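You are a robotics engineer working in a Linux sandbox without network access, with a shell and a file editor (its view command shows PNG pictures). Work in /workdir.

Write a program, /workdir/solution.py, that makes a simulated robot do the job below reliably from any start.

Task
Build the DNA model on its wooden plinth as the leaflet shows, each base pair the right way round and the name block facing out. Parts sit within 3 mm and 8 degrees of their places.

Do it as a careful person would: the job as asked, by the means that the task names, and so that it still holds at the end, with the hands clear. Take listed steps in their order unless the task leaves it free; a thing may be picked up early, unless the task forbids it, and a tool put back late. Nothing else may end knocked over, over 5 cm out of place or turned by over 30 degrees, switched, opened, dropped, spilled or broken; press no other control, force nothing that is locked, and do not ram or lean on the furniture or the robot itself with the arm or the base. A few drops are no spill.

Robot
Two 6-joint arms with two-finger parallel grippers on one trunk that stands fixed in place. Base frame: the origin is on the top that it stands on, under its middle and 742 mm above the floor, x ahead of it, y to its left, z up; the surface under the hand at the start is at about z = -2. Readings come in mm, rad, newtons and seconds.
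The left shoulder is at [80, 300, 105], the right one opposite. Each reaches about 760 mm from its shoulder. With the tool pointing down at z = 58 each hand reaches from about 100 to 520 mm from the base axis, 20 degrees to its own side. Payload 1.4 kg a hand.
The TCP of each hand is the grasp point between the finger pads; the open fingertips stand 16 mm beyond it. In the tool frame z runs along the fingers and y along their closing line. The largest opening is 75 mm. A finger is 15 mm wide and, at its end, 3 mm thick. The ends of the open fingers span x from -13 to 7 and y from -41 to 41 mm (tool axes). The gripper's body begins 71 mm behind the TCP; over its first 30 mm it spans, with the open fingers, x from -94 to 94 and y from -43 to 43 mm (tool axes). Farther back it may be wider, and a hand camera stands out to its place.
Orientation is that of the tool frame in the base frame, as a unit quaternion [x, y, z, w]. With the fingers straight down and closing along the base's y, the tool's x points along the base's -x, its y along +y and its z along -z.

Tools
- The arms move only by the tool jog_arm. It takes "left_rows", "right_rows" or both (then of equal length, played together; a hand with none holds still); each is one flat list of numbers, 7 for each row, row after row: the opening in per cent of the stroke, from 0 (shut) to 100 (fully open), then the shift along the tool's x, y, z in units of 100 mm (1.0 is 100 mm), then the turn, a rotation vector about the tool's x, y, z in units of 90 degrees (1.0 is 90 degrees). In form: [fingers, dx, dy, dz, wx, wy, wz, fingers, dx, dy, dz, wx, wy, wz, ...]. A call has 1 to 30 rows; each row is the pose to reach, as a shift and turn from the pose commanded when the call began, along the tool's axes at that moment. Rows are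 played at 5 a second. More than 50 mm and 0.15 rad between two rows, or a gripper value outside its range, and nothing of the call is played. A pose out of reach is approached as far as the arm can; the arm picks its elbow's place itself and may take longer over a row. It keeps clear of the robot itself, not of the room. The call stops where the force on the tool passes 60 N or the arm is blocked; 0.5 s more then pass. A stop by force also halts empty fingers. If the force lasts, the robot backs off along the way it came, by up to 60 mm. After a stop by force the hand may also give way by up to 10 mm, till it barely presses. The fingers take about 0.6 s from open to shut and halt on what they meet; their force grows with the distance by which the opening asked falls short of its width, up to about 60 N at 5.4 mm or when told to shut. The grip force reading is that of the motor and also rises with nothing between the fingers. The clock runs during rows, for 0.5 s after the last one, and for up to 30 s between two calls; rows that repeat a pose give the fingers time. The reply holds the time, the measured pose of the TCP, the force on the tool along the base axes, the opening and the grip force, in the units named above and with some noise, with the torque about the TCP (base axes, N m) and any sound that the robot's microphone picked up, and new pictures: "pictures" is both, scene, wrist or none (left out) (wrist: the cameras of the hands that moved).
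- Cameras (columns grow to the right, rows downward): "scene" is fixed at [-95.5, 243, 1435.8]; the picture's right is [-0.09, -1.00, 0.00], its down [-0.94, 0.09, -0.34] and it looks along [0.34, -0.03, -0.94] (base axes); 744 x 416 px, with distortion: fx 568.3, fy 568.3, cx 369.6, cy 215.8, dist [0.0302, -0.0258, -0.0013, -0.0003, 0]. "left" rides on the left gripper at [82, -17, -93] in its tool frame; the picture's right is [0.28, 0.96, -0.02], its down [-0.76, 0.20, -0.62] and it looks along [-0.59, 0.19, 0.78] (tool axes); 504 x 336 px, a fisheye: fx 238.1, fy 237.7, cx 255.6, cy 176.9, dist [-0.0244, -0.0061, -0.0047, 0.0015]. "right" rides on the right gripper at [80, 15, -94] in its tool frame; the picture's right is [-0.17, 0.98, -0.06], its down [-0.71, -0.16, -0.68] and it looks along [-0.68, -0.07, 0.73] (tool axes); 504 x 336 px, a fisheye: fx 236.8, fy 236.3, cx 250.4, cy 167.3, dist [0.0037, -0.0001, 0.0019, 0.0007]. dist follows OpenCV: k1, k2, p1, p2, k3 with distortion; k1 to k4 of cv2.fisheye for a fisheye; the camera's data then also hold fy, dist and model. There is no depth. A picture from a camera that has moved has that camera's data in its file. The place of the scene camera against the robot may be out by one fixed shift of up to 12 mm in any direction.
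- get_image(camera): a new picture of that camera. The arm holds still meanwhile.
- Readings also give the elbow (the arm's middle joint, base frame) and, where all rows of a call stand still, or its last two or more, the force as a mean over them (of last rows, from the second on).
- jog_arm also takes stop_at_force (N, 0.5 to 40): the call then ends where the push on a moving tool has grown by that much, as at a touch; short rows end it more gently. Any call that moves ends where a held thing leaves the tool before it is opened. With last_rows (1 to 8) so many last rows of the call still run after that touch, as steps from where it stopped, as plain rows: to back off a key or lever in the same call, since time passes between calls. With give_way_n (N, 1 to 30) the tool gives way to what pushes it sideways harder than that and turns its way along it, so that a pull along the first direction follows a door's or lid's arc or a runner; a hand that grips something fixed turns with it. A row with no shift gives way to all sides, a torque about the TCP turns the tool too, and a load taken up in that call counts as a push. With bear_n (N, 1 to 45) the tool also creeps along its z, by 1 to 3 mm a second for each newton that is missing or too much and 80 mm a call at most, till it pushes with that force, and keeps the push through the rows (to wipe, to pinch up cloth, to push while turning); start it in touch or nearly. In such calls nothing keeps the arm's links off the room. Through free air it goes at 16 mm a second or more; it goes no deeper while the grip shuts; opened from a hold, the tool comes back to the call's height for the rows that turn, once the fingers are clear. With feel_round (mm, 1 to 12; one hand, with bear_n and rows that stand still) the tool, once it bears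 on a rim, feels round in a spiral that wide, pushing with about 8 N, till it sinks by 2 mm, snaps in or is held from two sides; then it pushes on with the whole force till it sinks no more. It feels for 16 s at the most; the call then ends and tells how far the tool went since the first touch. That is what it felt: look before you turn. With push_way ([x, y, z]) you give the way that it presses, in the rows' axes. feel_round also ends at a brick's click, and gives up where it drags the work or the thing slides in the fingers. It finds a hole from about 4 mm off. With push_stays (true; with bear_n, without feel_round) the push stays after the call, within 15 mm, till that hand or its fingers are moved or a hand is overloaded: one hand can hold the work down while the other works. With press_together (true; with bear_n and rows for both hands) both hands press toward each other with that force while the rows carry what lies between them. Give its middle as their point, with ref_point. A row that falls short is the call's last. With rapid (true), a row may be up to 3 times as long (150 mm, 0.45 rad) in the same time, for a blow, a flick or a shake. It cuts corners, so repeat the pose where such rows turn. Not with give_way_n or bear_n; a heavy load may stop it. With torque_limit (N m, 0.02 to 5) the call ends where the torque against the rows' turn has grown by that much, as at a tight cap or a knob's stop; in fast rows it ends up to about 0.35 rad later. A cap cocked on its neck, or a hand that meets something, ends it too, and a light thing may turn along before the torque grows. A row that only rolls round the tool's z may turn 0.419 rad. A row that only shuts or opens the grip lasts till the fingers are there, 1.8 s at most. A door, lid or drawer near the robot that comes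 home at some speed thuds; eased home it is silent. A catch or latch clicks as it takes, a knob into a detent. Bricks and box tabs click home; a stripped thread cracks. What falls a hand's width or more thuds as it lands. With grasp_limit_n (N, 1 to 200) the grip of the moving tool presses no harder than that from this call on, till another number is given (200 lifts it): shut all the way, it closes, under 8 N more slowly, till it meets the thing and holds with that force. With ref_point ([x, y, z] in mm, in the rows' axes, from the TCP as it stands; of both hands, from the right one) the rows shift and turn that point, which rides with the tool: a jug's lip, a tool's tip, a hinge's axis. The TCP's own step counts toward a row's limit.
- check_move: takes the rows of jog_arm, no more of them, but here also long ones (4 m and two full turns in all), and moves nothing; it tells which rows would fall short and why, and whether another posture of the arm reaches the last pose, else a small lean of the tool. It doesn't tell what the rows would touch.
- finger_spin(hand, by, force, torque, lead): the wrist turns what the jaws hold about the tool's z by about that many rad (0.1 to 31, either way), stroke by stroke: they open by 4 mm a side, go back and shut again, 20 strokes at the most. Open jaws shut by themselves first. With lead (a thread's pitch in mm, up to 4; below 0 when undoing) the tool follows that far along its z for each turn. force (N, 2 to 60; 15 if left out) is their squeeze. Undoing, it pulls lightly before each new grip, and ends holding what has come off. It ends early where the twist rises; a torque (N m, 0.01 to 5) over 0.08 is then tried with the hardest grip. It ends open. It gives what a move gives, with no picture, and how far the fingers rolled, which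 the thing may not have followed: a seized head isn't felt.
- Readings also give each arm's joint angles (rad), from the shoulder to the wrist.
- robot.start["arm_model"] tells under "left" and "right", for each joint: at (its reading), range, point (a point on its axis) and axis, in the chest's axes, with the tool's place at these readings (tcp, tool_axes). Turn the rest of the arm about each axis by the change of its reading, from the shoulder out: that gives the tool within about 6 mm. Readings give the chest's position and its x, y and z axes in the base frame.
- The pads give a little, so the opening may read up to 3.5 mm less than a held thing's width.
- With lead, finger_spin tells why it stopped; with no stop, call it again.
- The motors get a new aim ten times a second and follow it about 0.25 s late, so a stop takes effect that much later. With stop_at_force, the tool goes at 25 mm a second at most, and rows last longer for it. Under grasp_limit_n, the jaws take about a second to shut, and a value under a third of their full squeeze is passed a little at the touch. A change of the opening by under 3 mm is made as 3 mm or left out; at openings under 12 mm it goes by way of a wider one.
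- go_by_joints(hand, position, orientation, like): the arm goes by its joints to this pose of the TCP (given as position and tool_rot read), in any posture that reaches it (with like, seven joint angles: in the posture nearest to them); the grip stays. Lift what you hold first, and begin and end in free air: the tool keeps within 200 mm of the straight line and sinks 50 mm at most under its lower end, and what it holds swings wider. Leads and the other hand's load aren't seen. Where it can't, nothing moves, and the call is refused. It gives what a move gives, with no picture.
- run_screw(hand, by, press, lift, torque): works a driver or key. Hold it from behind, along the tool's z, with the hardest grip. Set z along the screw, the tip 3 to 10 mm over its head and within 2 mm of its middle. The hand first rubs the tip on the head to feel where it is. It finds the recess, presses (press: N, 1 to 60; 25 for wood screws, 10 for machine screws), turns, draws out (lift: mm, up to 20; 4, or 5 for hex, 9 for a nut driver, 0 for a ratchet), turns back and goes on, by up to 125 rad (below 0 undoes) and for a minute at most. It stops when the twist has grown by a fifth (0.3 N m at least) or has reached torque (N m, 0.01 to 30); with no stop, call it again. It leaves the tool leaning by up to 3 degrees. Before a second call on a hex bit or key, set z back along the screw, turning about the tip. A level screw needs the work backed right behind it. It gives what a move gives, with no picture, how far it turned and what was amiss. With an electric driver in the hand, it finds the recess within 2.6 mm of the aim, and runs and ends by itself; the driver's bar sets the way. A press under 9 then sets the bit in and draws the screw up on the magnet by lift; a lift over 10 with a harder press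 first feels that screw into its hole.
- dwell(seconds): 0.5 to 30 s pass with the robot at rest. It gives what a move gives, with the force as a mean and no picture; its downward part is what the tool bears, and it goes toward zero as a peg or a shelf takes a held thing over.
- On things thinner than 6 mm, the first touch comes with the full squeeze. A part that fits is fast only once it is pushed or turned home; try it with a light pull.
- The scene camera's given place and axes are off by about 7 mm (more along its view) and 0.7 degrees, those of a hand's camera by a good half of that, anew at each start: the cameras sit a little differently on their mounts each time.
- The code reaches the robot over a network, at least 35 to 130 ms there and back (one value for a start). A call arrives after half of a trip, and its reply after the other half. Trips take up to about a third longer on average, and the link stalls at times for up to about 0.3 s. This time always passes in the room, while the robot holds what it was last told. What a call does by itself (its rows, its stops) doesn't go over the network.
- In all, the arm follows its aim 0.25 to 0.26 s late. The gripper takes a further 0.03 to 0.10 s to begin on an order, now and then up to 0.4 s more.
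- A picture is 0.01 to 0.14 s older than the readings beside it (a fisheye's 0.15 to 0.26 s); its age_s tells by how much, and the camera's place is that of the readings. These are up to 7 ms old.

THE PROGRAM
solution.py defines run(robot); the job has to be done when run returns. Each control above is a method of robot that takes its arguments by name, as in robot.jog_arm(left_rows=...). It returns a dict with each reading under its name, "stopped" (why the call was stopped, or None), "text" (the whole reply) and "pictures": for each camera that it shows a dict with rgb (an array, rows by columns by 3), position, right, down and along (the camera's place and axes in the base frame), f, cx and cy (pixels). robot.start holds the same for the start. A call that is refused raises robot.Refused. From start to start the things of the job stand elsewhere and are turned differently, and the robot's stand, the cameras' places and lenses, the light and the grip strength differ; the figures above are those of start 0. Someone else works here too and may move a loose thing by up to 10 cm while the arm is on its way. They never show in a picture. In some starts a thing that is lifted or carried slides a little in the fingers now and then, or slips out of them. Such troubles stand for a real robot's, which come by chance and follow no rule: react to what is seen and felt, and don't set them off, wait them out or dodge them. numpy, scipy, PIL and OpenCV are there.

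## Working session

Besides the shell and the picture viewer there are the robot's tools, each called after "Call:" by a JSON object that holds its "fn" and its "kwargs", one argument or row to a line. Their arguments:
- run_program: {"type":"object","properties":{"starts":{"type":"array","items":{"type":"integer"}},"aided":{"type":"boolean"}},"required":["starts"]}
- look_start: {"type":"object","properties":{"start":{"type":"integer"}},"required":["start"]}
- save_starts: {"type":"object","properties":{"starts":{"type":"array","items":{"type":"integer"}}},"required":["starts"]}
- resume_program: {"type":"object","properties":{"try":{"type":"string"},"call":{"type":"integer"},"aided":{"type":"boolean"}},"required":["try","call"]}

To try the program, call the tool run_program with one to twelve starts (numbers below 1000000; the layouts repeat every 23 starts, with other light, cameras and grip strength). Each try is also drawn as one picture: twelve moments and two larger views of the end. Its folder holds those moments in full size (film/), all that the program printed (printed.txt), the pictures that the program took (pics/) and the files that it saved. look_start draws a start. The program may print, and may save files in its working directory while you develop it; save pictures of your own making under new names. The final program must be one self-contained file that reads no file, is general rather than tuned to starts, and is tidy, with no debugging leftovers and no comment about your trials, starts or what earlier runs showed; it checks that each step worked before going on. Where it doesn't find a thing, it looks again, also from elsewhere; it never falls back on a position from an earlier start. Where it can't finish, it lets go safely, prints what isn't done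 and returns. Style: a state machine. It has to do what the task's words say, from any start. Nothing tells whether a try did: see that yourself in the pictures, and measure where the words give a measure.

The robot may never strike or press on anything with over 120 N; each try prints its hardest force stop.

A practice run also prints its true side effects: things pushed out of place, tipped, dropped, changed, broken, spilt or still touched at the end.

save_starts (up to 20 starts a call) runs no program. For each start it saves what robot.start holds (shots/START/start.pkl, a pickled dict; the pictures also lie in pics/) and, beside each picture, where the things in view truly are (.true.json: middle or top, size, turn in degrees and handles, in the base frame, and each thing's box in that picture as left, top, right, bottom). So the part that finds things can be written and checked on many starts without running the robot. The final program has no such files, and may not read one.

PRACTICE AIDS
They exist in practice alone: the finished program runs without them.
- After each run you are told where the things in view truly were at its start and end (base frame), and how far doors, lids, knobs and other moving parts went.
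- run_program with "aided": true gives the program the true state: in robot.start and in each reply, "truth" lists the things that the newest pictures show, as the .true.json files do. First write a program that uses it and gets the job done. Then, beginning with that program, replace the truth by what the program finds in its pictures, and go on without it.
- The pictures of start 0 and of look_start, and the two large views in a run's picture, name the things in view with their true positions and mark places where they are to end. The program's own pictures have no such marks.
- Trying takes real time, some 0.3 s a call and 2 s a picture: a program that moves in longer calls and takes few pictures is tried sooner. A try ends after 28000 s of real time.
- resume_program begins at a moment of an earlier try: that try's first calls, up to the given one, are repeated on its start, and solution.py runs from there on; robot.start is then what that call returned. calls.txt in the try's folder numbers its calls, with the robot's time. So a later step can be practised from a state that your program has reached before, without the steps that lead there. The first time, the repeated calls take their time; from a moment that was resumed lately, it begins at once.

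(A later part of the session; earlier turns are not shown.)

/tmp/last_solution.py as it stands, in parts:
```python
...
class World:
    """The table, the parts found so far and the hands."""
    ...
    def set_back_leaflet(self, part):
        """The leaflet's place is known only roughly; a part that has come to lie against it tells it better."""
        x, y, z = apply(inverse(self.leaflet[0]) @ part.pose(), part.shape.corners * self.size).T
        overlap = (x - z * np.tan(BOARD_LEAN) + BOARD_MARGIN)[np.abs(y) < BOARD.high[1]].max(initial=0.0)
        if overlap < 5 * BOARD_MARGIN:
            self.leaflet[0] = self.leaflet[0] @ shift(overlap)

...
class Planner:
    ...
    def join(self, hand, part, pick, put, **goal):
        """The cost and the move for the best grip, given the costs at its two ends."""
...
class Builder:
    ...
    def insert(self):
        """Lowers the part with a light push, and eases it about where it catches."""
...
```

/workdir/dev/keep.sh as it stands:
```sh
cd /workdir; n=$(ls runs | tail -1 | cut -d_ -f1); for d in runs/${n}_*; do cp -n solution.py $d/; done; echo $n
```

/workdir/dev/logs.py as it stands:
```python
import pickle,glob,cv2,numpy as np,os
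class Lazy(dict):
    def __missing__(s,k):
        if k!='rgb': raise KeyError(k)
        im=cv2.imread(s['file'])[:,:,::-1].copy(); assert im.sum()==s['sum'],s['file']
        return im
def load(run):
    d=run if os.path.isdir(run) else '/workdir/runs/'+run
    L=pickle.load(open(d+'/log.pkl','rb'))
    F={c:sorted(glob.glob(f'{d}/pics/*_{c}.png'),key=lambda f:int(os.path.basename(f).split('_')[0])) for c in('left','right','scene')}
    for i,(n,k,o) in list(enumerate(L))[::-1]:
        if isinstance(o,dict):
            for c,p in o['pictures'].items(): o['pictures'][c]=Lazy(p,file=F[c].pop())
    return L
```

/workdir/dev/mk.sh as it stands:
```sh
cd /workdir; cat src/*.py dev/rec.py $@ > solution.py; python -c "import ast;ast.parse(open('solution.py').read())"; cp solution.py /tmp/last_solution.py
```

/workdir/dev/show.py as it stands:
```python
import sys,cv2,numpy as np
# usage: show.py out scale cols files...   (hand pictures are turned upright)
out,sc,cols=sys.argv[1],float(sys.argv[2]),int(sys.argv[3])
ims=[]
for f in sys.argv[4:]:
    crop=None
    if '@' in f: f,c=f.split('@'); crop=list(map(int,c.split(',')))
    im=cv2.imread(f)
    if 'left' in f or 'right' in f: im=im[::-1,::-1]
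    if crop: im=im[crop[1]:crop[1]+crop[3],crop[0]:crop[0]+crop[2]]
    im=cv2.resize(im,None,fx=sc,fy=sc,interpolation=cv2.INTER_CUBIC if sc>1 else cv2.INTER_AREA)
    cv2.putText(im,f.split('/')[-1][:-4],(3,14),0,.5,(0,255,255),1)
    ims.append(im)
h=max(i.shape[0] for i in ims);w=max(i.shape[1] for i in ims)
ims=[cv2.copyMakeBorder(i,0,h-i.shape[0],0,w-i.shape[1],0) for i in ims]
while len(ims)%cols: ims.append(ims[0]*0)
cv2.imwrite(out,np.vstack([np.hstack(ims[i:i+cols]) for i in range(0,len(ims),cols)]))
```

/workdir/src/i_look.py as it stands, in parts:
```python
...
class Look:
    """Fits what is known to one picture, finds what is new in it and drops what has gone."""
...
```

View /workdir/view/a.png

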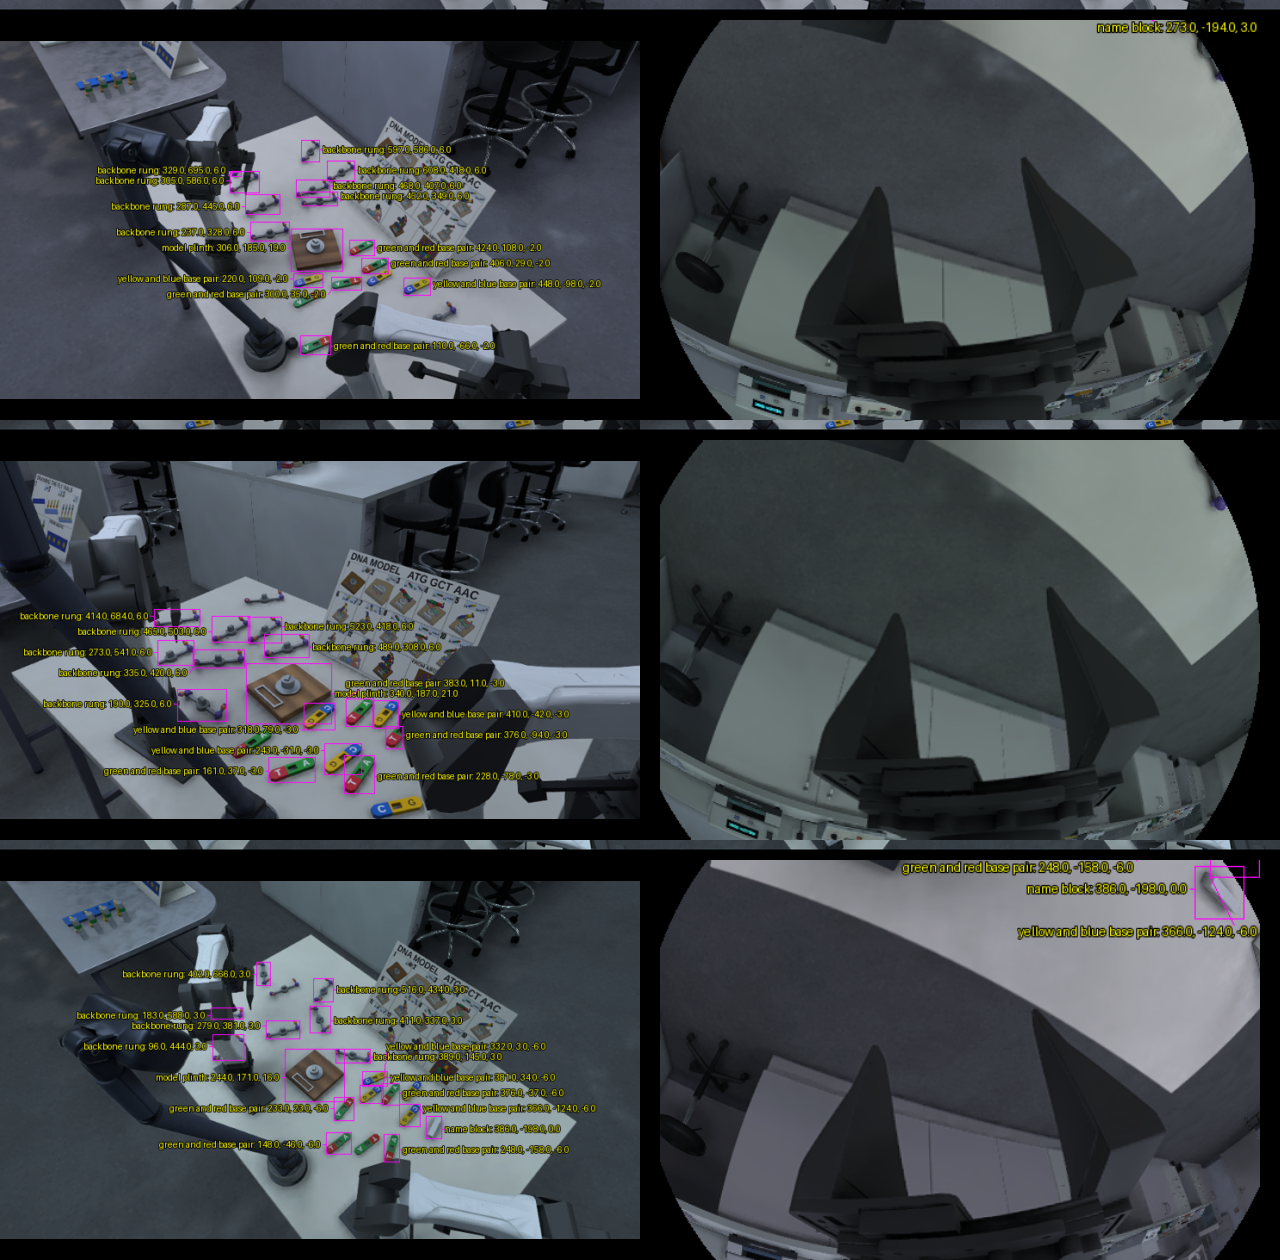

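```bash
cd /workdir && python - <<'E'
import sys,os; sys.path.insert(0,'dev')
from logs import load
fs=[]
for run,c0 in (('034_start124',44),('034_start130',18)):
    L=load(run); fs+=[p['file'] for n,k,o in L[c0:] if isinstance(o,dict) for p in o['pictures'].values()][1:7]
os.system('python dev/show.py view/a.png 0.8 3 '+' '.join(fs))
E
```

```text
(no output)
```

View /workdir/view/a.png

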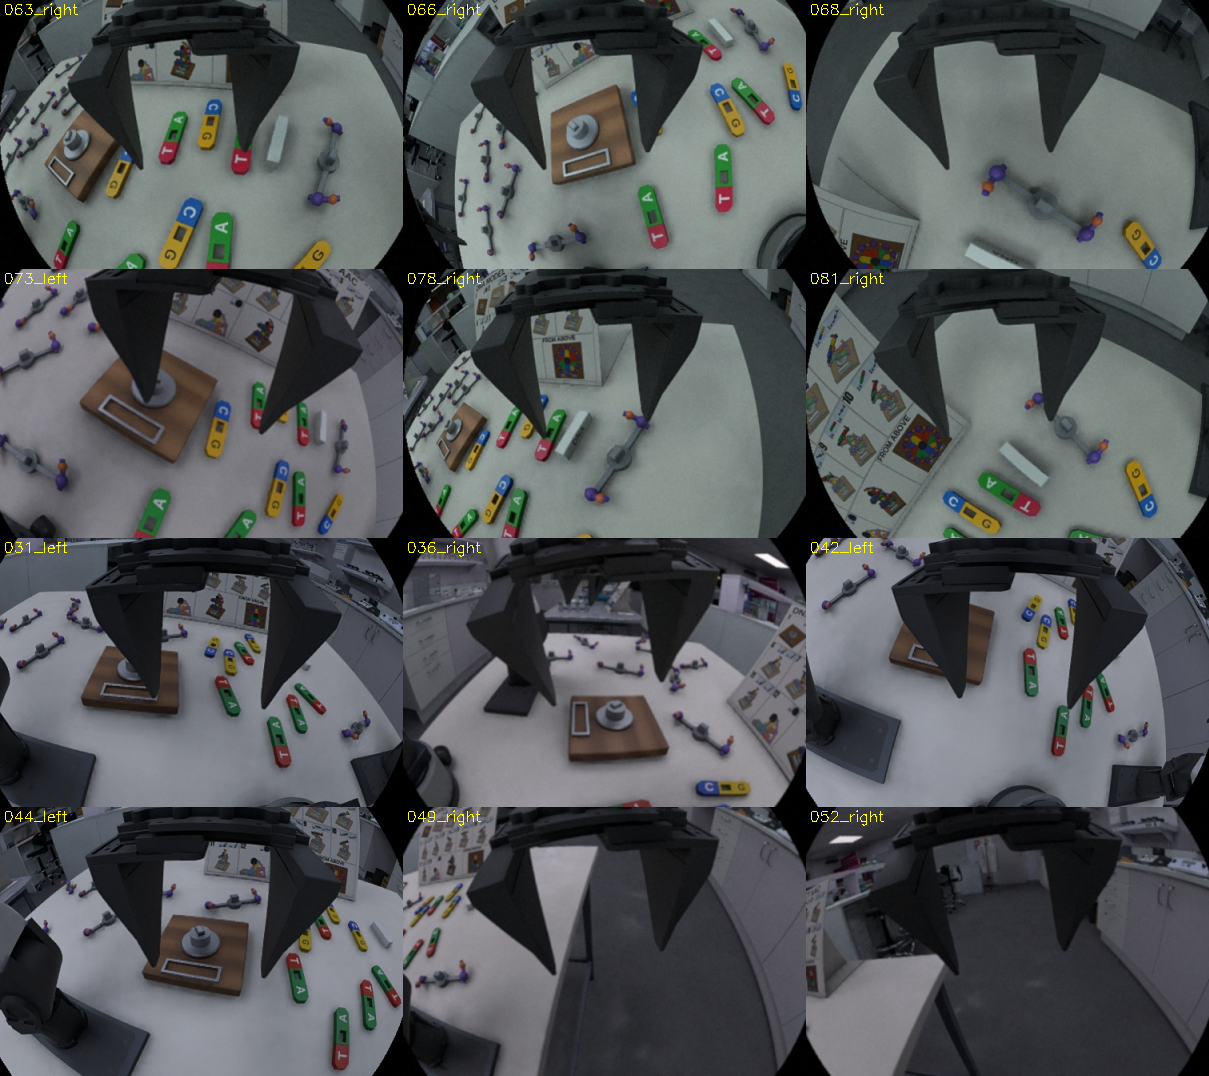

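```bash
cd /workdir
sh dev/mk.sh
```

```text
(no output)
```

Call:
{"fn": "run_program", "kwargs": {
  "starts": [200,205,131,132,133,134,135,136,137,138,139,140],
  "aided": true
}}

```text
start 200: the program ran to its end; ended at 850 s after 375 calls; force stops 0; side effects: none; picture: runs/035_start200/film.png
truly, at the start (base frame, mm): model plinth middle [276.0, 209.0, 26.0], turned -99.0 degrees; name block middle [427.0, -181.0, 9.0], turned 111.0 degrees; backbone rung middle [319.0, 330.0, 12.0], turned -4.0 degrees; green and red base pair middle [170.0, -103.0, 3.0], turned 126.0 degrees; backbone rung middle [324.0, 440.0, 12.0], turned -22.0 degrees; green and red base pair middle [392.0, -28.0, 3.0], turned 167.0 degrees; backbone rung middle [304.0, 560.0, 12.0], turned -77.0 degrees; yellow and blue base pair middle [259.0, 101.0, 3.0], turned -10.0 degrees; backbone rung middle [280.0, 691.0, 12.0], turned 139.0 degrees; yellow and blue base pair middle [309.0, -58.0, 3.0], turned 175.0 degrees; backbone rung middle [502.0, 329.0, 12.0], turned -45.0 degrees; yellow and blue base pair middle [277.0, 36.0, 3.0], turned 176.0 degrees; backbone rung middle [497.0, 424.0, 12.0], turned -15.0 degrees; green and red base pair middle [428.0, 69.0, 3.0], turned 180.0 degrees; backbone rung middle [549.0, 570.0, 12.0], turned 61.0 degrees; green and red base pair middle [392.0, 25.0, 3.0], turned -2.0 degrees
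truly, at the end (base frame, mm): model plinth middle [276.0, 209.0, 26.0], turned -99.0 degrees; name block middle [220.0, 218.0, 31.0], turned -99.0 degrees; backbone rung middle [276.0, 209.0, 61.0], turned -119.0 degrees; green and red base pair middle [277.0, 210.0, 182.0], turned 97.0 degrees; backbone rung middle [276.0, 209.0, 81.0], turned -83.0 degrees; green and red base pair middle [277.0, 210.0, 162.0], turned -119.0 degrees; backbone rung middle [276.0, 210.0, 121.0], turned 169.0 degrees; yellow and blue base pair middle [275.0, 210.0, 102.0], turned -47.0 degrees; backbone rung middle [277.0, 210.0, 180.0], turned 97.0 degrees; yellow and blue base pair middle [277.0, 210.0, 222.0], turned -11.0 degrees; backbone rung middle [276.0, 210.0, 101.0], turned -47.0 degrees; yellow and blue base pair middle [276.0, 209.0, 122.0], turned -11.0 degrees; backbone rung middle [276.0, 210.0, 141.0], turned 25.0 degrees; green and red base pair middle [276.0, 210.0, 82.0], turned 97.0 degrees; backbone rung middle [277.0, 210.0, 200.0], turned -47.0 degrees; green and red base pair middle [277.0, 210.0, 202.0], turned 133.0 degrees
25 moves 0 setbacks; The model is built.

start 205: the program ran to its end; ended at 767 s after 345 calls; force stops 0; side effects: none; picture: runs/035_start205/film.png
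truly, at the start (base frame, mm): model plinth middle [304.0, 191.0, 22.0], turned -96.0 degrees; name block middle [456.0, -157.0, 4.0], turned -23.0 degrees; backbone rung middle [189.0, 348.0, 8.0], turned -118.0 degrees; green and red base pair middle [146.0, 28.0, -2.0], turned -18.0 degrees; backbone rung middle [438.0, 718.0, 8.0], turned -166.0 degrees; green and red base pair middle [402.0, -57.0, -2.0], turned -164.0 degrees; backbone rung middle [354.0, 483.0, 8.0], turned 31.0 degrees; yellow and blue base pair middle [266.0, 55.0, -2.0], turned 5.0 degrees; backbone rung middle [152.0, 469.0, 8.0], turned -2.0 degrees; yellow and blue base pair middle [436.0, -92.0, -2.0], turned 13.0 degrees; backbone rung middle [414.0, 319.0, 8.0], turned -154.0 degrees; yellow and blue base pair middle [418.0, 7.0, -2.0], turned -8.0 degrees; backbone rung middle [464.0, 153.0, 8.0], turned 122.0 degrees; green and red base pair middle [408.0, 73.0, -2.0], turned -11.0 degrees; backbone rung middle [603.0, 443.0, 8.0], turned -69.0 degrees; green and red base pair middle [290.0, 0.0, -2.0], turned -177.0 degrees
truly, at the end (base frame, mm): model plinth middle [304.0, 191.0, 22.0], turned -96.0 degrees; name block middle [248.0, 196.0, 27.0], turned -96.0 degrees; backbone rung middle [305.0, 191.0, 76.0], turned 100.0 degrees; green and red base pair middle [305.0, 191.0, 176.0], turned 99.0 degrees; backbone rung middle [304.0, 191.0, 194.0], turned 136.0 degrees; green and red base pair middle [305.0, 191.0, 156.0], turned -116.0 degrees; backbone rung middle [304.0, 191.0, 115.0], turned -8.0 degrees; yellow and blue base pair middle [305.0, 191.0, 97.0], turned -44.0 degrees; backbone rung middle [305.0, 191.0, 135.0], turned -152.0 degrees; yellow and blue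 base pair middle [304.0, 191.0, 216.0], turned -9.0 degrees; backbone rung middle [304.0, 191.0, 56.0], turned -116.0 degrees; yellow and blue base pair middle [304.0, 191.0, 137.0], turned -152.0 degrees; backbone rung middle [305.0, 191.0, 96.0], turned 136.0 degrees; green and red base pair middle [305.0, 191.0, 58.0], turned -116.0 degrees; backbone rung middle [305.0, 191.0, 175.0], turned -80.0 degrees; green and red base pair middle [305.0, 191.0, 77.0], turned 100.0 degrees
23 moves 0 setbacks; The model is built.

start 131: the program ran to its end; ended at 845 s after 388 calls; force stops 0; side effects: none; picture: runs/035_start131/film.png
truly, at the start (base frame, mm): model plinth middle [276.0, 209.0, 26.0], turned -99.0 degrees; name block middle [427.0, -181.0, 9.0], turned 111.0 degrees; backbone rung middle [319.0, 330.0, 12.0], turned -4.0 degrees; green and red base pair middle [170.0, -103.0, 3.0], turned 126.0 degrees; backbone rung middle [324.0, 440.0, 12.0], turned -22.0 degrees; green and red base pair middle [392.0, -28.0, 3.0], turned 167.0 degrees; backbone rung middle [304.0, 560.0, 12.0], turned -77.0 degrees; yellow and blue base pair middle [259.0, 101.0, 3.0], turned -10.0 degrees; backbone rung middle [280.0, 691.0, 12.0], turned 139.0 degrees; yellow and blue base pair middle [309.0, -58.0, 3.0], turned 175.0 degrees; backbone rung middle [502.0, 329.0, 12.0], turned -45.0 degrees; yellow and blue base pair middle [277.0, 36.0, 3.0], turned 176.0 degrees; backbone rung middle [497.0, 424.0, 12.0], turned -15.0 degrees; green and red base pair middle [428.0, 69.0, 3.0], turned 180.0 degrees; backbone rung middle [549.0, 570.0, 12.0], turned 61.0 degrees; green and red base pair middle [392.0, 25.0, 3.0], turned -2.0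 degrees
truly, at the end (base frame, mm): model plinth middle [276.0, 209.0, 26.0], turned -99.0 degrees; name block middle [220.0, 218.0, 31.0], turned -99.0 degrees; backbone rung middle [276.0, 209.0, 61.0], turned -119.0 degrees; green and red base pair middle [277.0, 209.0, 182.0], turned 97.0 degrees; backbone rung middle [276.0, 209.0, 81.0], turned -83.0 degrees; green and red base pair middle [277.0, 210.0, 162.0], turned -119.0 degrees; backbone rung middle [277.0, 209.0, 121.0], turned 169.0 degrees; yellow and blue base pair middle [277.0, 209.0, 102.0], turned -47.0 degrees; backbone rung middle [277.0, 209.0, 180.0], turned 97.0 degrees; yellow and blue base pair middle [278.0, 210.0, 222.0], turned -11.0 degrees; backbone rung middle [277.0, 209.0, 101.0], turned -47.0 degrees; yellow and blue base pair middle [277.0, 209.0, 122.0], turned -11.0 degrees; backbone rung middle [277.0, 209.0, 141.0], turned 25.0 degrees; green and red base pair middle [276.0, 209.0, 82.0], turned 97.0 degrees; backbone rung middle [277.0, 209.0, 200.0], turned -47.0 degrees; green and red base pair middle [277.0, 209.0, 202.0], turned 133.0 degrees
26 moves 1 setbacks; The model is built.

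start 132: the program ran to its end; ended at 821 s after 364 calls; force stops 0; side effects: none; picture: runs/035_start132/film.png
truly, at the start (base frame, mm): model plinth middle [256.0, 236.0, 20.0], turned -62.0 degrees; name block middle [419.0, -92.0, 3.0], turned 6.0 degrees; backbone rung middle [188.0, 342.0, 7.0], turned 3.0 degrees; green and red base pair middle [312.0, 2.0, -2.0], turned -177.0 degrees; backbone rung middle [176.0, 451.0, 7.0], turned 14.0 degrees; green and red base pair middle [94.0, 121.0, -2.0], turned 42.0 degrees; backbone rung middle [168.0, 538.0, 7.0], turned 12.0 degrees; yellow and blue base pair middle [400.0, -41.0, -2.0], turned -172.0 degrees; backbone rung middle [74.0, 667.0, 7.0], turned 168.0 degrees; yellow and blue base pair middle [398.0, 120.0, -2.0], turned 8.0 degrees; backbone rung middle [378.0, 314.0, 7.0], turned 116.0 degrees; yellow and blue base pair middle [357.0, 50.0, -2.0], turned 177.0 degrees; backbone rung middle [446.0, 443.0, 7.0], turned -178.0 degrees; green and red base pair middle [274.0, -140.0, -2.0], turned 0.0 degrees; backbone rung middle [387.0, 524.0, 7.0], turned 14.0 degrees; green and red base pair middle [255.0, 87.0, -2.0], turned -15.0 degrees
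truly, at the end (base frame, mm): model plinth middle [256.0, 236.0, 20.0], turned -62.0 degrees; name block middle [209.0, 211.0, 25.0], turned -61.0 degrees; backbone rung middle [256.0, 236.0, 73.0], turned -46.0 degrees; green and red base pair middle [257.0, 237.0, 150.0], turned -82.0 degrees; backbone rung middle [256.0, 237.0, 92.0], turned -10.0 degrees; green and red base pair middle [256.0, 236.0, 74.0], turned 134.0 degrees; backbone rung middle [256.0, 236.0, 130.0], turned -118.0 degrees; yellow and blue base pair middle [257.0, 237.0, 207.0], turned 26.0 degrees; backbone rung middle [257.0, 237.0, 168.0], turned -46.0 degrees; yellow and blue base pair middle [256.0, 237.0, 93.0], turned -10.0 degrees; backbone rung middle [256.0, 236.0, 54.0], turned 98.0 degrees; yellow and blue base pair middle [256.0, 236.0, 131.0], turned -118.0 degrees; backbone rung middle [256.0, 237.0, 111.0], turned -154.0 degrees; green and red base pair middle [257.0, 237.0, 188.0], turned 170.0 degrees; backbone rung middle [257.0, 236.0, 149.0], turned -82.0 degrees; green and red base pair middle [256.0, 236.0, 55.0], turned -82.0 degrees
24 moves 0 setbacks; The model is built.

start 133: the program ran to its end; ended at 780 s after 359 calls; force stops 0; side effects: none; picture: runs/035_start133/film.png
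truly, at the start (base frame, mm): model plinth middle [328.0, -108.0, 20.0], turned -88.0 degrees; name block middle [464.0, -427.0, 3.0], turned 27.0 degrees; backbone rung middle [184.0, 10.0, 6.0], turned -70.0 degrees; green and red base pair middle [176.0, -277.0, -2.0], turned 9.0 degrees; backbone rung middle [474.0, -60.0, 6.0], turned 155.0 degrees; backbone rung middle [321.0, 13.0, 6.0], turned 172.0 degrees; yellow and blue base pair middle [501.0, -353.0, -2.0], turned -172.0 degrees; backbone rung middle [333.0, 365.0, 6.0], turned -84.0 degrees; yellow and blue base pair middle [439.0, -217.0, -2.0], turned -126.0 degrees; backbone rung middle [462.0, 43.0, 6.0], turned -3.0 degrees; yellow and blue base pair middle [237.0, -399.0, -2.0], turned -180.0 degrees; backbone rung middle [368.0, 162.0, 6.0], turned 31.0 degrees; green and red base pair middle [295.0, -235.0, -2.0], turned 174.0 degrees; backbone rung middle [187.0, 204.0, 6.0], turned 178.0 degrees; green and red base pair middle [402.0, -390.0, -2.0], turned 3.0 degrees; backbone rung middle [434.0, 318.0, 6.0], turned -148.0 degrees
truly, at the end (base frame, mm): model plinth middle [328.0, -108.0, 20.0], turned -88.0 degrees; name block middle [273.0, -110.0, 25.0], turned -88.0 degrees; backbone rung middle [328.0, -108.0, 72.0], turned -72.0 degrees; green and red base pair middle [328.0, -109.0, 187.0], turned 144.0 degrees; backbone rung middle [328.0, -108.0, 91.0], turned 144.0 degrees; green and red base pair middle [328.0, -108.0, 74.0], turned 108.0 degrees; backbone rung middle [328.0, -108.0, 53.0], turned 72.0 degrees; yellow and blue base pair middle [328.0, -109.0, 206.0], turned 0.0 degrees; backbone rung middle [328.0, -109.0, 205.0], turned -180.0 degrees; yellow and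 blue base pair middle [328.0, -108.0, 93.0], turned -36.0 degrees; backbone rung middle [328.0, -108.0, 110.0], turned 0.0 degrees; yellow and blue base pair middle [328.0, -108.0, 130.0], turned -144.0 degrees; backbone rung middle [328.0, -109.0, 129.0], turned 36.0 degrees; green and red base pair middle [328.0, -108.0, 55.0], turned -108.0 degrees; backbone rung middle [328.0, -109.0, 148.0], turned 72.0 degrees; green and red base pair middle [328.0, -109.0, 168.0], turned 108.0 degrees
23 moves 0 setbacks; The model is built.

start 134: the program ran to its end; ended at 1041 s after 465 calls; force stops 0; side effects: none; picture: runs/035_start134/film.png
truly, at the start (base frame, mm): model plinth middle [275.0, 252.0, 22.0], turned -85.0 degrees; name block middle [254.0, -143.0, 4.0], turned 19.0 degrees; backbone rung middle [232.0, 366.0, 8.0], turned 3.0 degrees; green and red base pair middle [238.0, 81.0, -1.0], turned 14.0 degrees; backbone rung middle [213.0, 461.0, 8.0], turned 17.0 degrees; green and red base pair middle [244.0, 12.0, -1.0], turned -178.0 degrees; backbone rung middle [43.0, 487.0, 8.0], turned 12.0 degrees; yellow and blue base pair middle [268.0, 138.0, -1.0], turned -7.0 degrees; backbone rung middle [213.0, 603.0, 8.0], turned 179.0 degrees; yellow and blue base pair middle [288.0, -83.0, -1.0], turned -179.0 degrees; backbone rung middle [414.0, 340.0, 8.0], turned 12.0 degrees; yellow and blue base pair middle [141.0, -26.0, -1.0], turned -148.0 degrees; backbone rung middle [403.0, 455.0, 8.0], turned 14.0 degrees; green and red base pair middle [377.0, -28.0, -1.0], turned -17.0 degrees; backbone rung middle [387.0, 535.0, 8.0], turned -13.0 degrees; green and red base pair middle [399.0, 113.0, -1.0], turned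 1.0 degrees
truly, at the end (base frame, mm): model plinth middle [275.0, 251.0, 22.0], turned -84.0 degrees; name block middle [220.0, 246.0, 26.0], turned -84.0 degrees; backbone rung middle [275.0, 251.0, 56.0], turned -104.0 degrees; green and red base pair middle [276.0, 252.0, 174.0], turned 112.0 degrees; backbone rung middle [275.0, 251.0, 95.0], turned -32.0 degrees; green and red base pair middle [276.0, 251.0, 76.0], turned 112.0 degrees; backbone rung middle [276.0, 252.0, 172.0], turned -68.0 degrees; yellow and blue base pair middle [276.0, 251.0, 96.0], turned -32.0 degrees; backbone rung middle [275.0, 252.0, 153.0], turned 76.0 degrees; yellow and blue base pair middle [275.0, 251.0, 135.0], turned -141.0 degrees; backbone rung middle [275.0, 251.0, 75.0], turned -68.0 degrees; yellow and blue base pair middle [276.0, 252.0, 213.0], turned 3.0 degrees; backbone rung middle [275.0, 251.0, 114.0], turned 3.0 degrees; green and red base pair middle [276.0, 252.0, 193.0], turned 147.0 degrees; backbone rung middle [275.0, 251.0, 133.0], turned -140.0 degrees; green and red base pair middle [276.0, 252.0, 154.0], turned -105.0 degrees
28 moves 5 setbacks; The model is built.

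start 135: the program ran to its end; ended at 901 s after 398 calls; force stops 0; side effects: none; picture: runs/035_start135/film.png
truly, at the start (base frame, mm): model plinth middle [308.0, -142.0, 18.0], turned -86.0 degrees; name block middle [394.0, -469.0, 2.0], turned -12.0 degrees; backbone rung middle [302.0, -13.0, 5.0], turned 14.0 degrees; green and red base pair middle [298.0, -324.0, -4.0], turned 7.0 degrees; backbone rung middle [285.0, 83.0, 5.0], turned 12.0 degrees; green and red base pair middle [315.0, -509.0, -4.0], turned 21.0 degrees; backbone rung middle [299.0, 183.0, 5.0], turned 27.0 degrees; yellow and blue base pair middle [296.0, -388.0, -4.0], turned -10.0 degrees; backbone rung middle [573.0, 187.0, 5.0], turned 119.0 degrees; yellow and blue base pair middle [290.0, -282.0, -4.0], turned 175.0 degrees; backbone rung middle [461.0, -95.0, 5.0], turned -51.0 degrees; yellow and blue base pair middle [252.0, -422.0, -4.0], turned 172.0 degrees; backbone rung middle [448.0, 9.0, 5.0], turned -171.0 degrees; green and red base pair middle [443.0, -441.0, -4.0], turned -12.0 degrees; backbone rung middle [402.0, 361.0, 5.0], turned 134.0 degrees; green and red base pair middle [415.0, -335.0, -4.0], turned 6.0 degrees
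truly, at the end (base frame, mm): model plinth middle [308.0, -142.0, 18.0], turned -87.0 degrees; name block middle [257.0, -145.0, 22.0], turned -87.0 degrees; backbone rung middle [308.0, -142.0, 49.0], turned 73.0 degrees; green and red base pair middle [309.0, -143.0, 139.0], turned -107.0 degrees; backbone rung middle [309.0, -143.0, 102.0], turned 1.0 degrees; green and red base pair middle [308.0, -142.0, 50.0], turned -107.0 degrees; backbone rung middle [309.0, -143.0, 156.0], turned -71.0 degrees; yellow and blue base pair middle [308.0, -143.0, 86.0], turned -35.0 degrees; backbone rung middle [310.0, -143.0, 174.0], turned 145.0 degrees; yellow and blue base pair middle [309.0, -143.0, 104.0], turned 1.0 degrees; backbone rung middle [308.0, -142.0, 67.0], turned -71.0 degrees; yellow and blue base pair middle [310.0, -143.0, 193.0], turned 1.0 degrees; backbone rung middle [309.0, -143.0, 120.0], turned -143.0 degrees; green and red base pair middle [310.0, -143.0, 175.0], turned 145.0 degrees; backbone rung middle [310.0, -143.0, 192.0], turned 1.0 degrees; green and red base pair middle [310.0, -143.0, 157.0], turned 109.0 degrees
27 moves 2 setbacks; The model is built.

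start 136: the program ran to its end; ended at 774 s after 344 calls; force stops 0; side effects: none; picture: runs/035_start136/film.png
truly, at the start (base frame, mm): model plinth middle [304.0, 191.0, 22.0], turned -96.0 degrees; name block middle [456.0, -157.0, 4.0], turned -23.0 degrees; backbone rung middle [189.0, 348.0, 8.0], turned -118.0 degrees; green and red base pair middle [146.0, 28.0, -2.0], turned -18.0 degrees; backbone rung middle [438.0, 718.0, 8.0], turned -166.0 degrees; green and red base pair middle [402.0, -57.0, -2.0], turned -164.0 degrees; backbone rung middle [354.0, 483.0, 8.0], turned 31.0 degrees; yellow and blue base pair middle [266.0, 55.0, -2.0], turned 5.0 degrees; backbone rung middle [152.0, 469.0, 8.0], turned -2.0 degrees; yellow and blue base pair middle [436.0, -92.0, -2.0], turned 13.0 degrees; backbone rung middle [414.0, 319.0, 8.0], turned -154.0 degrees; yellow and blue base pair middle [418.0, 7.0, -2.0], turned -8.0 degrees; backbone rung middle [464.0, 153.0, 8.0], turned 122.0 degrees; green and red base pair middle [408.0, 73.0, -2.0], turned -11.0 degrees; backbone rung middle [603.0, 443.0, 8.0], turned -69.0 degrees; green and red base pair middle [290.0, 0.0, -2.0], turned -177.0 degrees
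truly, at the end (base frame, mm): model plinth middle [304.0, 191.0, 22.0], turned -96.0 degrees; name block middle [248.0, 197.0, 27.0], turned -96.0 degrees; backbone rung middle [304.0, 191.0, 96.0], turned 136.0 degrees; green and red base pair middle [304.0, 191.0, 176.0], turned 100.0 degrees; backbone rung middle [304.0, 191.0, 194.0], turned 136.0 degrees; green and red base pair middle [305.0, 191.0, 156.0], turned -116.0 degrees; backbone rung middle [304.0, 191.0, 115.0], turned -8.0 degrees; yellow and blue base pair middle [304.0, 191.0, 97.0], turned -44.0 degrees; backbone rung middle [304.0, 191.0, 135.0], turned -152.0 degrees; yellow and blue base pair middle [304.0, 191.0, 216.0], turned -8.0 degrees; backbone rung middle [304.0, 191.0, 56.0], turned -116.0 degrees; yellow and blue base pair middle [304.0, 191.0, 137.0], turned -152.0 degrees; backbone rung middle [304.0, 191.0, 76.0], turned 100.0 degrees; green and red base pair middle [304.0, 191.0, 58.0], turned -116.0 degrees; backbone rung middle [304.0, 191.0, 175.0], turned -80.0 degrees; green and red base pair middle [304.0, 191.0, 77.0], turned 100.0 degrees
24 moves 1 setbacks; The model is built.

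start 137: the program ran to its end; ended at 799 s after 365 calls; force stops 0; side effects: none; picture: runs/035_start137/film.png
truly, at the start (base frame, mm): model plinth middle [370.0, 276.0, 25.0], turned -98.0 degrees; name block middle [349.0, -140.0, 9.0], turned -39.0 degrees; backbone rung middle [204.0, 327.0, 12.0], turned -9.0 degrees; green and red base pair middle [196.0, -43.0, 4.0], turned -34.0 degrees; backbone rung middle [214.0, 398.0, 12.0], turned -12.0 degrees; green and red base pair middle [242.0, -131.0, 4.0], turned 24.0 degrees; backbone rung middle [223.0, 549.0, 12.0], turned 133.0 degrees; yellow and blue base pair middle [344.0, -53.0, 4.0], turned 178.0 degrees; backbone rung middle [240.0, 700.0, 12.0], turned 17.0 degrees; yellow and blue base pair middle [469.0, 67.0, 4.0], turned 176.0 degrees; backbone rung middle [624.0, 489.0, 12.0], turned 64.0 degrees; yellow and blue base pair middle [202.0, 176.0, 4.0], turned -160.0 degrees; backbone rung middle [489.0, 441.0, 12.0], turned -8.0 degrees; green and red base pair middle [221.0, 91.0, 4.0], turned -143.0 degrees; backbone rung middle [433.0, 572.0, 12.0], turned 112.0 degrees; green and red base pair middle [416.0, 129.0, 4.0], turned 156.0 degrees
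truly, at the end (base frame, mm): model plinth middle [370.0, 276.0, 25.0], turned -98.0 degrees; name block middle [321.0, 283.0, 29.0], turned -97.0 degrees; backbone rung middle [370.0, 276.0, 55.0], turned -118.0 degrees; green and red base pair middle [371.0, 276.0, 161.0], turned 99.0 degrees; backbone rung middle [371.0, 276.0, 72.0], turned -81.0 degrees; green and red base pair middle [371.0, 276.0, 179.0], turned 135.0 degrees; backbone rung middle [371.0, 276.0, 90.0], turned 135.0 degrees; yellow and blue base pair middle [371.0, 276.0, 126.0], turned -154.0 degrees; backbone rung middle [371.0, 276.0, 142.0], turned -117.0 degrees; yellow and blue base pair middle [371.0, 276.0, 109.0], turned -10.0 degrees; backbone rung middle [371.0, 275.0, 195.0], turned -9.0 degrees; yellow and blue base pair middle [371.0, 275.0, 91.0], turned -45.0 degrees; backbone rung middle [371.0, 276.0, 107.0], turned -10.0 degrees; green and red base pair middle [371.0, 276.0, 74.0], turned 98.0 degrees; backbone rung middle [371.0, 276.0, 125.0], turned 26.0 degrees; green and red base pair middle [370.0, 276.0, 56.0], turned -118.0 degrees
24 moves 0 setbacks; The model is built.

start 138: the program ran to its end; ended at 767 s after 343 calls; force stops 0; side effects: none; picture: runs/035_start138/film.png
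truly, at the start (base frame, mm): model plinth middle [342.0, 211.0, 24.0], turned -99.0 degrees; name block middle [467.0, -135.0, 8.0], turned -24.0 degrees; backbone rung middle [166.0, 218.0, 11.0], turned -75.0 degrees; green and red base pair middle [170.0, -49.0, 2.0], turned 29.0 degrees; backbone rung middle [352.0, 415.0, 11.0], turned 11.0 degrees; green and red base pair middle [417.0, 96.0, 2.0], turned -2.0 degrees; backbone rung middle [277.0, 540.0, 11.0], turned 3.0 degrees; yellow and blue base pair middle [228.0, 83.0, 2.0], turned -29.0 degrees; backbone rung middle [173.0, 642.0, 11.0], turned -102.0 degrees; yellow and blue base pair middle [441.0, 5.0, 2.0], turned -162.0 degrees; backbone rung middle [489.0, 265.0, 11.0], turned 77.0 degrees; yellow and blue base pair middle [365.0, -98.0, 2.0], turned -179.0 degrees; backbone rung middle [488.0, 456.0, 11.0], turned 22.0 degrees; green and red base pair middle [215.0, 29.0, 2.0], turned -3.0 degrees; backbone rung middle [426.0, 663.0, 11.0], turned 69.0 degrees; green and red base pair middle [425.0, -50.0, 2.0], turned 2.0 degrees
truly, at the end (base frame, mm): model plinth middle [342.0, 211.0, 24.0], turned -99.0 degrees; name block middle [291.0, 219.0, 29.0], turned -99.0 degrees; backbone rung middle [342.0, 211.0, 56.0], turned -119.0 degrees; green and red base pair middle [343.0, 211.0, 76.0], turned 97.0 degrees; backbone rung middle [342.0, 211.0, 93.0], turned -47.0 degrees; green and red base pair middle [342.0, 211.0, 57.0], turned -119.0 degrees; backbone rung middle [342.0, 211.0, 111.0], turned -11.0 degrees; yellow and blue base pair middle [342.0, 211.0, 94.0], turned -47.0 degrees; backbone rung middle [342.0, 211.0, 148.0], turned -119.0 degrees; yellow and blue base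 pair middle [342.0, 211.0, 131.0], turned -155.0 degrees; backbone rung middle [342.0, 211.0, 74.0], turned 97.0 degrees; yellow and blue base pair middle [343.0, 211.0, 204.0], turned -11.0 degrees; backbone rung middle [342.0, 211.0, 129.0], turned 25.0 degrees; green and red base pair middle [342.0, 211.0, 149.0], turned -119.0 degrees; backbone rung middle [342.0, 210.0, 166.0], turned -83.0 degrees; green and red base pair middle [342.0, 210.0, 186.0], turned 133.0 degrees
23 moves 0 setbacks; The model is built.

start 139: the program ran to its end; ended at 866 s after 384 calls; force stops 0; side effects: none; picture: runs/035_start139/film.png
truly, at the start (base frame, mm): model plinth middle [246.0, 223.0, 28.0], turned -95.0 degrees; name block middle [363.0, -167.0, 10.0], turned 28.0 degrees; backbone rung middle [268.0, 335.0, 14.0], turned -18.0 degrees; green and red base pair middle [202.0, -33.0, 4.0], turned -11.0 degrees; backbone rung middle [226.0, 469.0, 14.0], turned 20.0 degrees; green and red base pair middle [239.0, -118.0, 4.0], turned -8.0 degrees; backbone rung middle [284.0, 550.0, 14.0], turned -17.0 degrees; yellow and blue base pair middle [194.0, 13.0, 4.0], turned -5.0 degrees; backbone rung middle [296.0, 704.0, 14.0], turned 178.0 degrees; yellow and blue base pair middle [359.0, 44.0, 4.0], turned 3.0 degrees; backbone rung middle [419.0, 191.0, 14.0], turned -100.0 degrees; backbone rung middle [532.0, 606.0, 14.0], turned -155.0 degrees; green and red base pair middle [396.0, -82.0, 4.0], turned -4.0 degrees; backbone rung middle [467.0, 504.0, 14.0], turned 160.0 degrees; green and red base pair middle [406.0, 85.0, 4.0], turned -29.0 degrees; backbone rung middle [530.0, 410.0, 14.0], turned -160.0 degrees
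truly, at the end (base frame, mm): model plinth middle [246.0, 223.0, 28.0], turned -95.0 degrees; name block middle [189.0, 228.0, 33.0], turned -95.0 degrees; backbone rung middle [246.0, 223.0, 63.0], turned -115.0 degrees; green and red base pair middle [246.0, 224.0, 164.0], turned -116.0 degrees; backbone rung middle [246.0, 223.0, 103.0], turned -43.0 degrees; green and red base pair middle [247.0, 223.0, 204.0], turned 137.0 degrees; backbone rung middle [246.0, 223.0, 123.0], turned -7.0 degrees; yellow and blue base pair middle [246.0, 223.0, 124.0], turned -7.0 degrees; backbone rung middle [246.0, 223.0, 163.0], turned 64.0 degrees; yellow and blue base pair middle [246.0, 223.0, 104.0], turned -43.0 degrees; backbone rung middle [246.0, 223.0, 83.0], turned -79.0 degrees; yellow and blue base pair middle [247.0, 223.0, 144.0], turned -151.0 degrees; backbone rung middle [247.0, 223.0, 203.0], turned 137.0 degrees; green and red base pair middle [246.0, 223.0, 184.0], turned 101.0 degrees; backbone rung middle [246.0, 223.0, 143.0], turned 29.0 degrees; green and red base pair middle [246.0, 223.0, 64.0], turned -115.0 degrees
26 moves 0 setbacks; The model is built.

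start 140: the program ran to its end; ended at 844 s after 370 calls; force stops 0; side effects: none; picture: runs/035_start140/film.png
truly, at the start (base frame, mm): model plinth middle [298.0, -190.0, 19.0], turned -49.0 degrees; name block middle [578.0, -510.0, 3.0], turned 12.0 degrees; backbone rung middle [345.0, -34.0, 6.0], turned 23.0 degrees; green and red base pair middle [186.0, -452.0, -3.0], turned -25.0 degrees; backbone rung middle [329.0, 70.0, 6.0], turned -6.0 degrees; green and red base pair middle [331.0, -444.0, -3.0], turned 177.0 degrees; backbone rung middle [253.0, 162.0, 6.0], turned -1.0 degrees; yellow and blue base pair middle [451.0, -491.0, -3.0], turned 0.0 degrees; backbone rung middle [263.0, 328.0, 6.0], turned -67.0 degrees; yellow and blue base pair middle [487.0, -289.0, -3.0], turned -15.0 degrees; backbone rung middle [534.0, -210.0, 6.0], turned -94.0 degrees; yellow and blue base pair middle [331.0, -378.0, -3.0], turned -173.0 degrees; backbone rung middle [455.0, -46.0, 6.0], turned -92.0 degrees; green and red base pair middle [439.0, -413.0, -3.0], turned 10.0 degrees; backbone rung middle [587.0, 99.0, 6.0], turned -30.0 degrees; green and red base pair middle [483.0, -363.0, -3.0], turned -12.0 degrees
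truly, at the end (base frame, mm): model plinth middle [246.0, -133.0, 19.0], turned -52.0 degrees; name block middle [206.0, -164.0, 23.0], turned -53.0 degrees; backbone rung middle [246.0, -133.0, 50.0], turned -73.0 degrees; green and red base pair middle [246.0, -133.0, 142.0], turned -72.0 degrees; backbone rung middle [246.0, -133.0, 68.0], turned -37.0 degrees; green and red base pair middle [246.0, -133.0, 70.0], turned 143.0 degrees; backbone rung middle [246.0, -133.0, 122.0], turned -108.0 degrees; yellow and blue base pair middle [247.0, -133.0, 196.0], turned 36.0 degrees; backbone rung middle [246.0, -133.0, 176.0], turned 180.0 degrees; yellow and blue base pair middle [246.0, -133.0, 88.0], turned 0.0 degrees; backbone rung middle [246.0, -133.0, 194.0], turned 36.0 degrees; yellow and blue base pair middle [247.0, -133.0, 124.0], turned -108.0 degrees; backbone rung middle [246.0, -133.0, 86.0], turned 0.0 degrees; green and red base pair middle [246.0, -133.0, 160.0], turned 144.0 degrees; backbone rung middle [246.0, -133.0, 158.0], turned -37.0 degrees; green and red base pair middle [246.0, -133.0, 178.0], turned 180.0 degrees
24 moves 1 setbacks; The model is built.
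```

```bash
cd /workdir && sh dev/keep.sh; python dev/judge.py $(ls runs | grep ^035) 2>&1 | cut -c1-170 | tail -30; grep -E "Setback|Error|final " runs/035*/trace.txt | cut -c10-130
```

```text
035
035_start131 blk(0,0,0) r1(0,0,0) r2(0,0,0) p2(0,0,0) r3(0,1,0) p3(0,1,0) r4(0,1,0) p4(0,1,0) r5(0,1,0) p6(-1,1,0) r7(0,1,0) p7(0,1,0) r8(0,1,0) p8(0,1,0) p9(-1,2,0)
035_start132 blk(0,1,1) r1(0,0,0) p1(0,0,0) r2(0,0,0) p2(0,0,0) r3(-1,0,0) p3(-1,0,0) r4(-1,0,0) r5(0,0,0) p5(0,0,0) r6(0,1,0) p6(0,1,0) r7(0,1,0) p8(0,1,0) p9(0,1,0)
035_start133 blk(0,-1,0) r1(0,0,0) p1(0,0,0) r2(0,0,0) p2(0,0,0) r3(0,0,0) p3(0,0,0) r4(0,0,0) r5(1,0,0) p5(0,0,0) r6(1,0,0) p7(1,0,0) p8(1,0,0) r9(1,0,0) p9(1,0,0)
035_start134 blk(-1,0,0) r1(0,0,0) r2(0,0,0) p2(0,1,0) r3(0,0,0) p3(0,1,0) r4(0,0,-1) r5(0,0,0) p5(0,0,-1) r6(-1,0,0) p6(-1,1,-1) r7(-1,1,0) p7(-1,1,0) p8(-1,1,-1) p9(-1,
035_start135 blk(0,0,0) r1(0,0,0) p1(0,0,0) r2(0,0,0) p3(1,0,0) r4(1,1,0) p4(1,1,0) r5(1,1,0) p6(1,1,0) r7(1,1,0) p7(1,2,0) r8(1,2,0) p8(1,2,0) r9(1,2,0) p9(1,2,0)
035_start136 blk(0,0,0) r1(0,0,0) p1(0,0,0) r2(0,0,0) p2(0,0,0) r3(0,0,0) p3(0,0,0) r4(0,0,0) r5(0,0,0) p5(0,0,0) p6(0,1,0) r7(0,0,0) p7(0,0,0) r8(0,0,0) p9(0,0,0)
035_start137 blk(0,0,1) r1(0,0,0) p1(0,0,0) r2(0,1,1) p2(0,1,0) r3(0,1,1) p3(1,1,1) r4(0,1,0) p4(0,1,0) r5(0,1,0) p5(0,1,0) r6(0,1,1) p7(0,1,1) p8(0,1,1) r9(1,1,1)
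035_start138 blk(0,1,0) r1(0,0,0) p1(0,0,0) r2(0,0,0) p2(0,1,0) r3(0,0,0) p3(0,0,0) r4(0,0,0) r5(0,0,0) p5(0,0,0) r6(0,0,0) p6(0,0,0) r7(1,0,0) p8(1,0,0) p9(0,1,0)
035_start139 blk(0,0,0) r1(0,0,0) p1(0,0,0) r2(0,0,0) r3(0,0,0) p3(0,0,0) r4(0,0,0) p4(0,0,0) r5(0,0,0) p5(0,1,0) r6(0,0,-1) p6(-1,0,-1) p7(0,0,0) r8(0,1,0) p8(0,1,0)
035_start140 blk(0,1,-1) r1(0,0,-1) r2(0,0,-1) p2(0,0,-1) r3(0,0,0) p3(0,0,0) r5(0,0,0) p5(1,1,0) p6(0,0,0) r7(0,0,-1) p7(0,0,0) r8(0,0,0) p8(0,0,0) r9(0,0,0) p9(1,1,0)
035_start200 blk(0,0,0) r1(0,0,0) r2(0,0,0) p2(-1,0,0) r3(-1,0,0) p3(-1,-1,0) r4(-1,0,0) p4(0,0,0) r5(-1,0,0) p6(-1,1,0) r7(-1,1,0) p7(-1,1,0) r8(-1,1,0) p8(-1,1,0) p9(-1
035_start205 blk(1,0,0) r1(0,0,0) p1(0,1,0) r2(0,1,0) p2(0,1,0) r3(0,1,0) p3(0,1,0) r4(0,0,0) r5(0,1,0) p5(0,0,0) p6(0,1,0) r7(0,1,0) p7(0,1,-1) r8(0,0,0) p9(0,0,-1)
start131/trace.txt:Setback: the arm was stopped: stopped in row 5 (left hand): the held thing left the tool; the commande
start133/trace.txt:  [359] final base pair 8 [-0.95  1.16 -0.17] [0.29 0.11 0.08] 
start134/trace.txt:Setback: the name block does not come to hang over its seat
start134/trace.txt:Setback: name block does not go home
start134/trace.txt:Setback: the arm was stopped: stopped in row 11 (left hand): the held thing left the tool; the command
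start134/trace.txt:Setback: the G-C pair is not where it was
start134/trace.txt:Setback: the arm was stopped: stopped in row 9 (left hand): the held thing left the tool; the commande
start135/trace.txt:Setback: the arm was stopped: stopped in row 8 (right hand): the held thing left the tool; the command
start135/trace.txt:Setback: the arm was stopped: stopped in row 9 (right hand): the held thing left the tool; the command
start135/trace.txt:  [398] final base pair 8 [-1.4   0.73 -0.11] [ 0.42  0.17 -0.47] 
start135/trace.txt:  [398] final rung 9 [-0.88  1.26 -0.25] [ 0.02  0.12 -0.33] 
start135/trace.txt:  [398] final base pair 9 [ 1.07 -1.52 -0.05] [-0.13 -0.45 -0.69] 
start135/trace.txt:  [398] final cap [-0.75  1.34  0.27] [-0.19  0.72 -0.6 ] 
start136/trace.txt:Setback: the cap is not where it was
start140/trace.txt:Setback: the name block and its place do not show as they should
```

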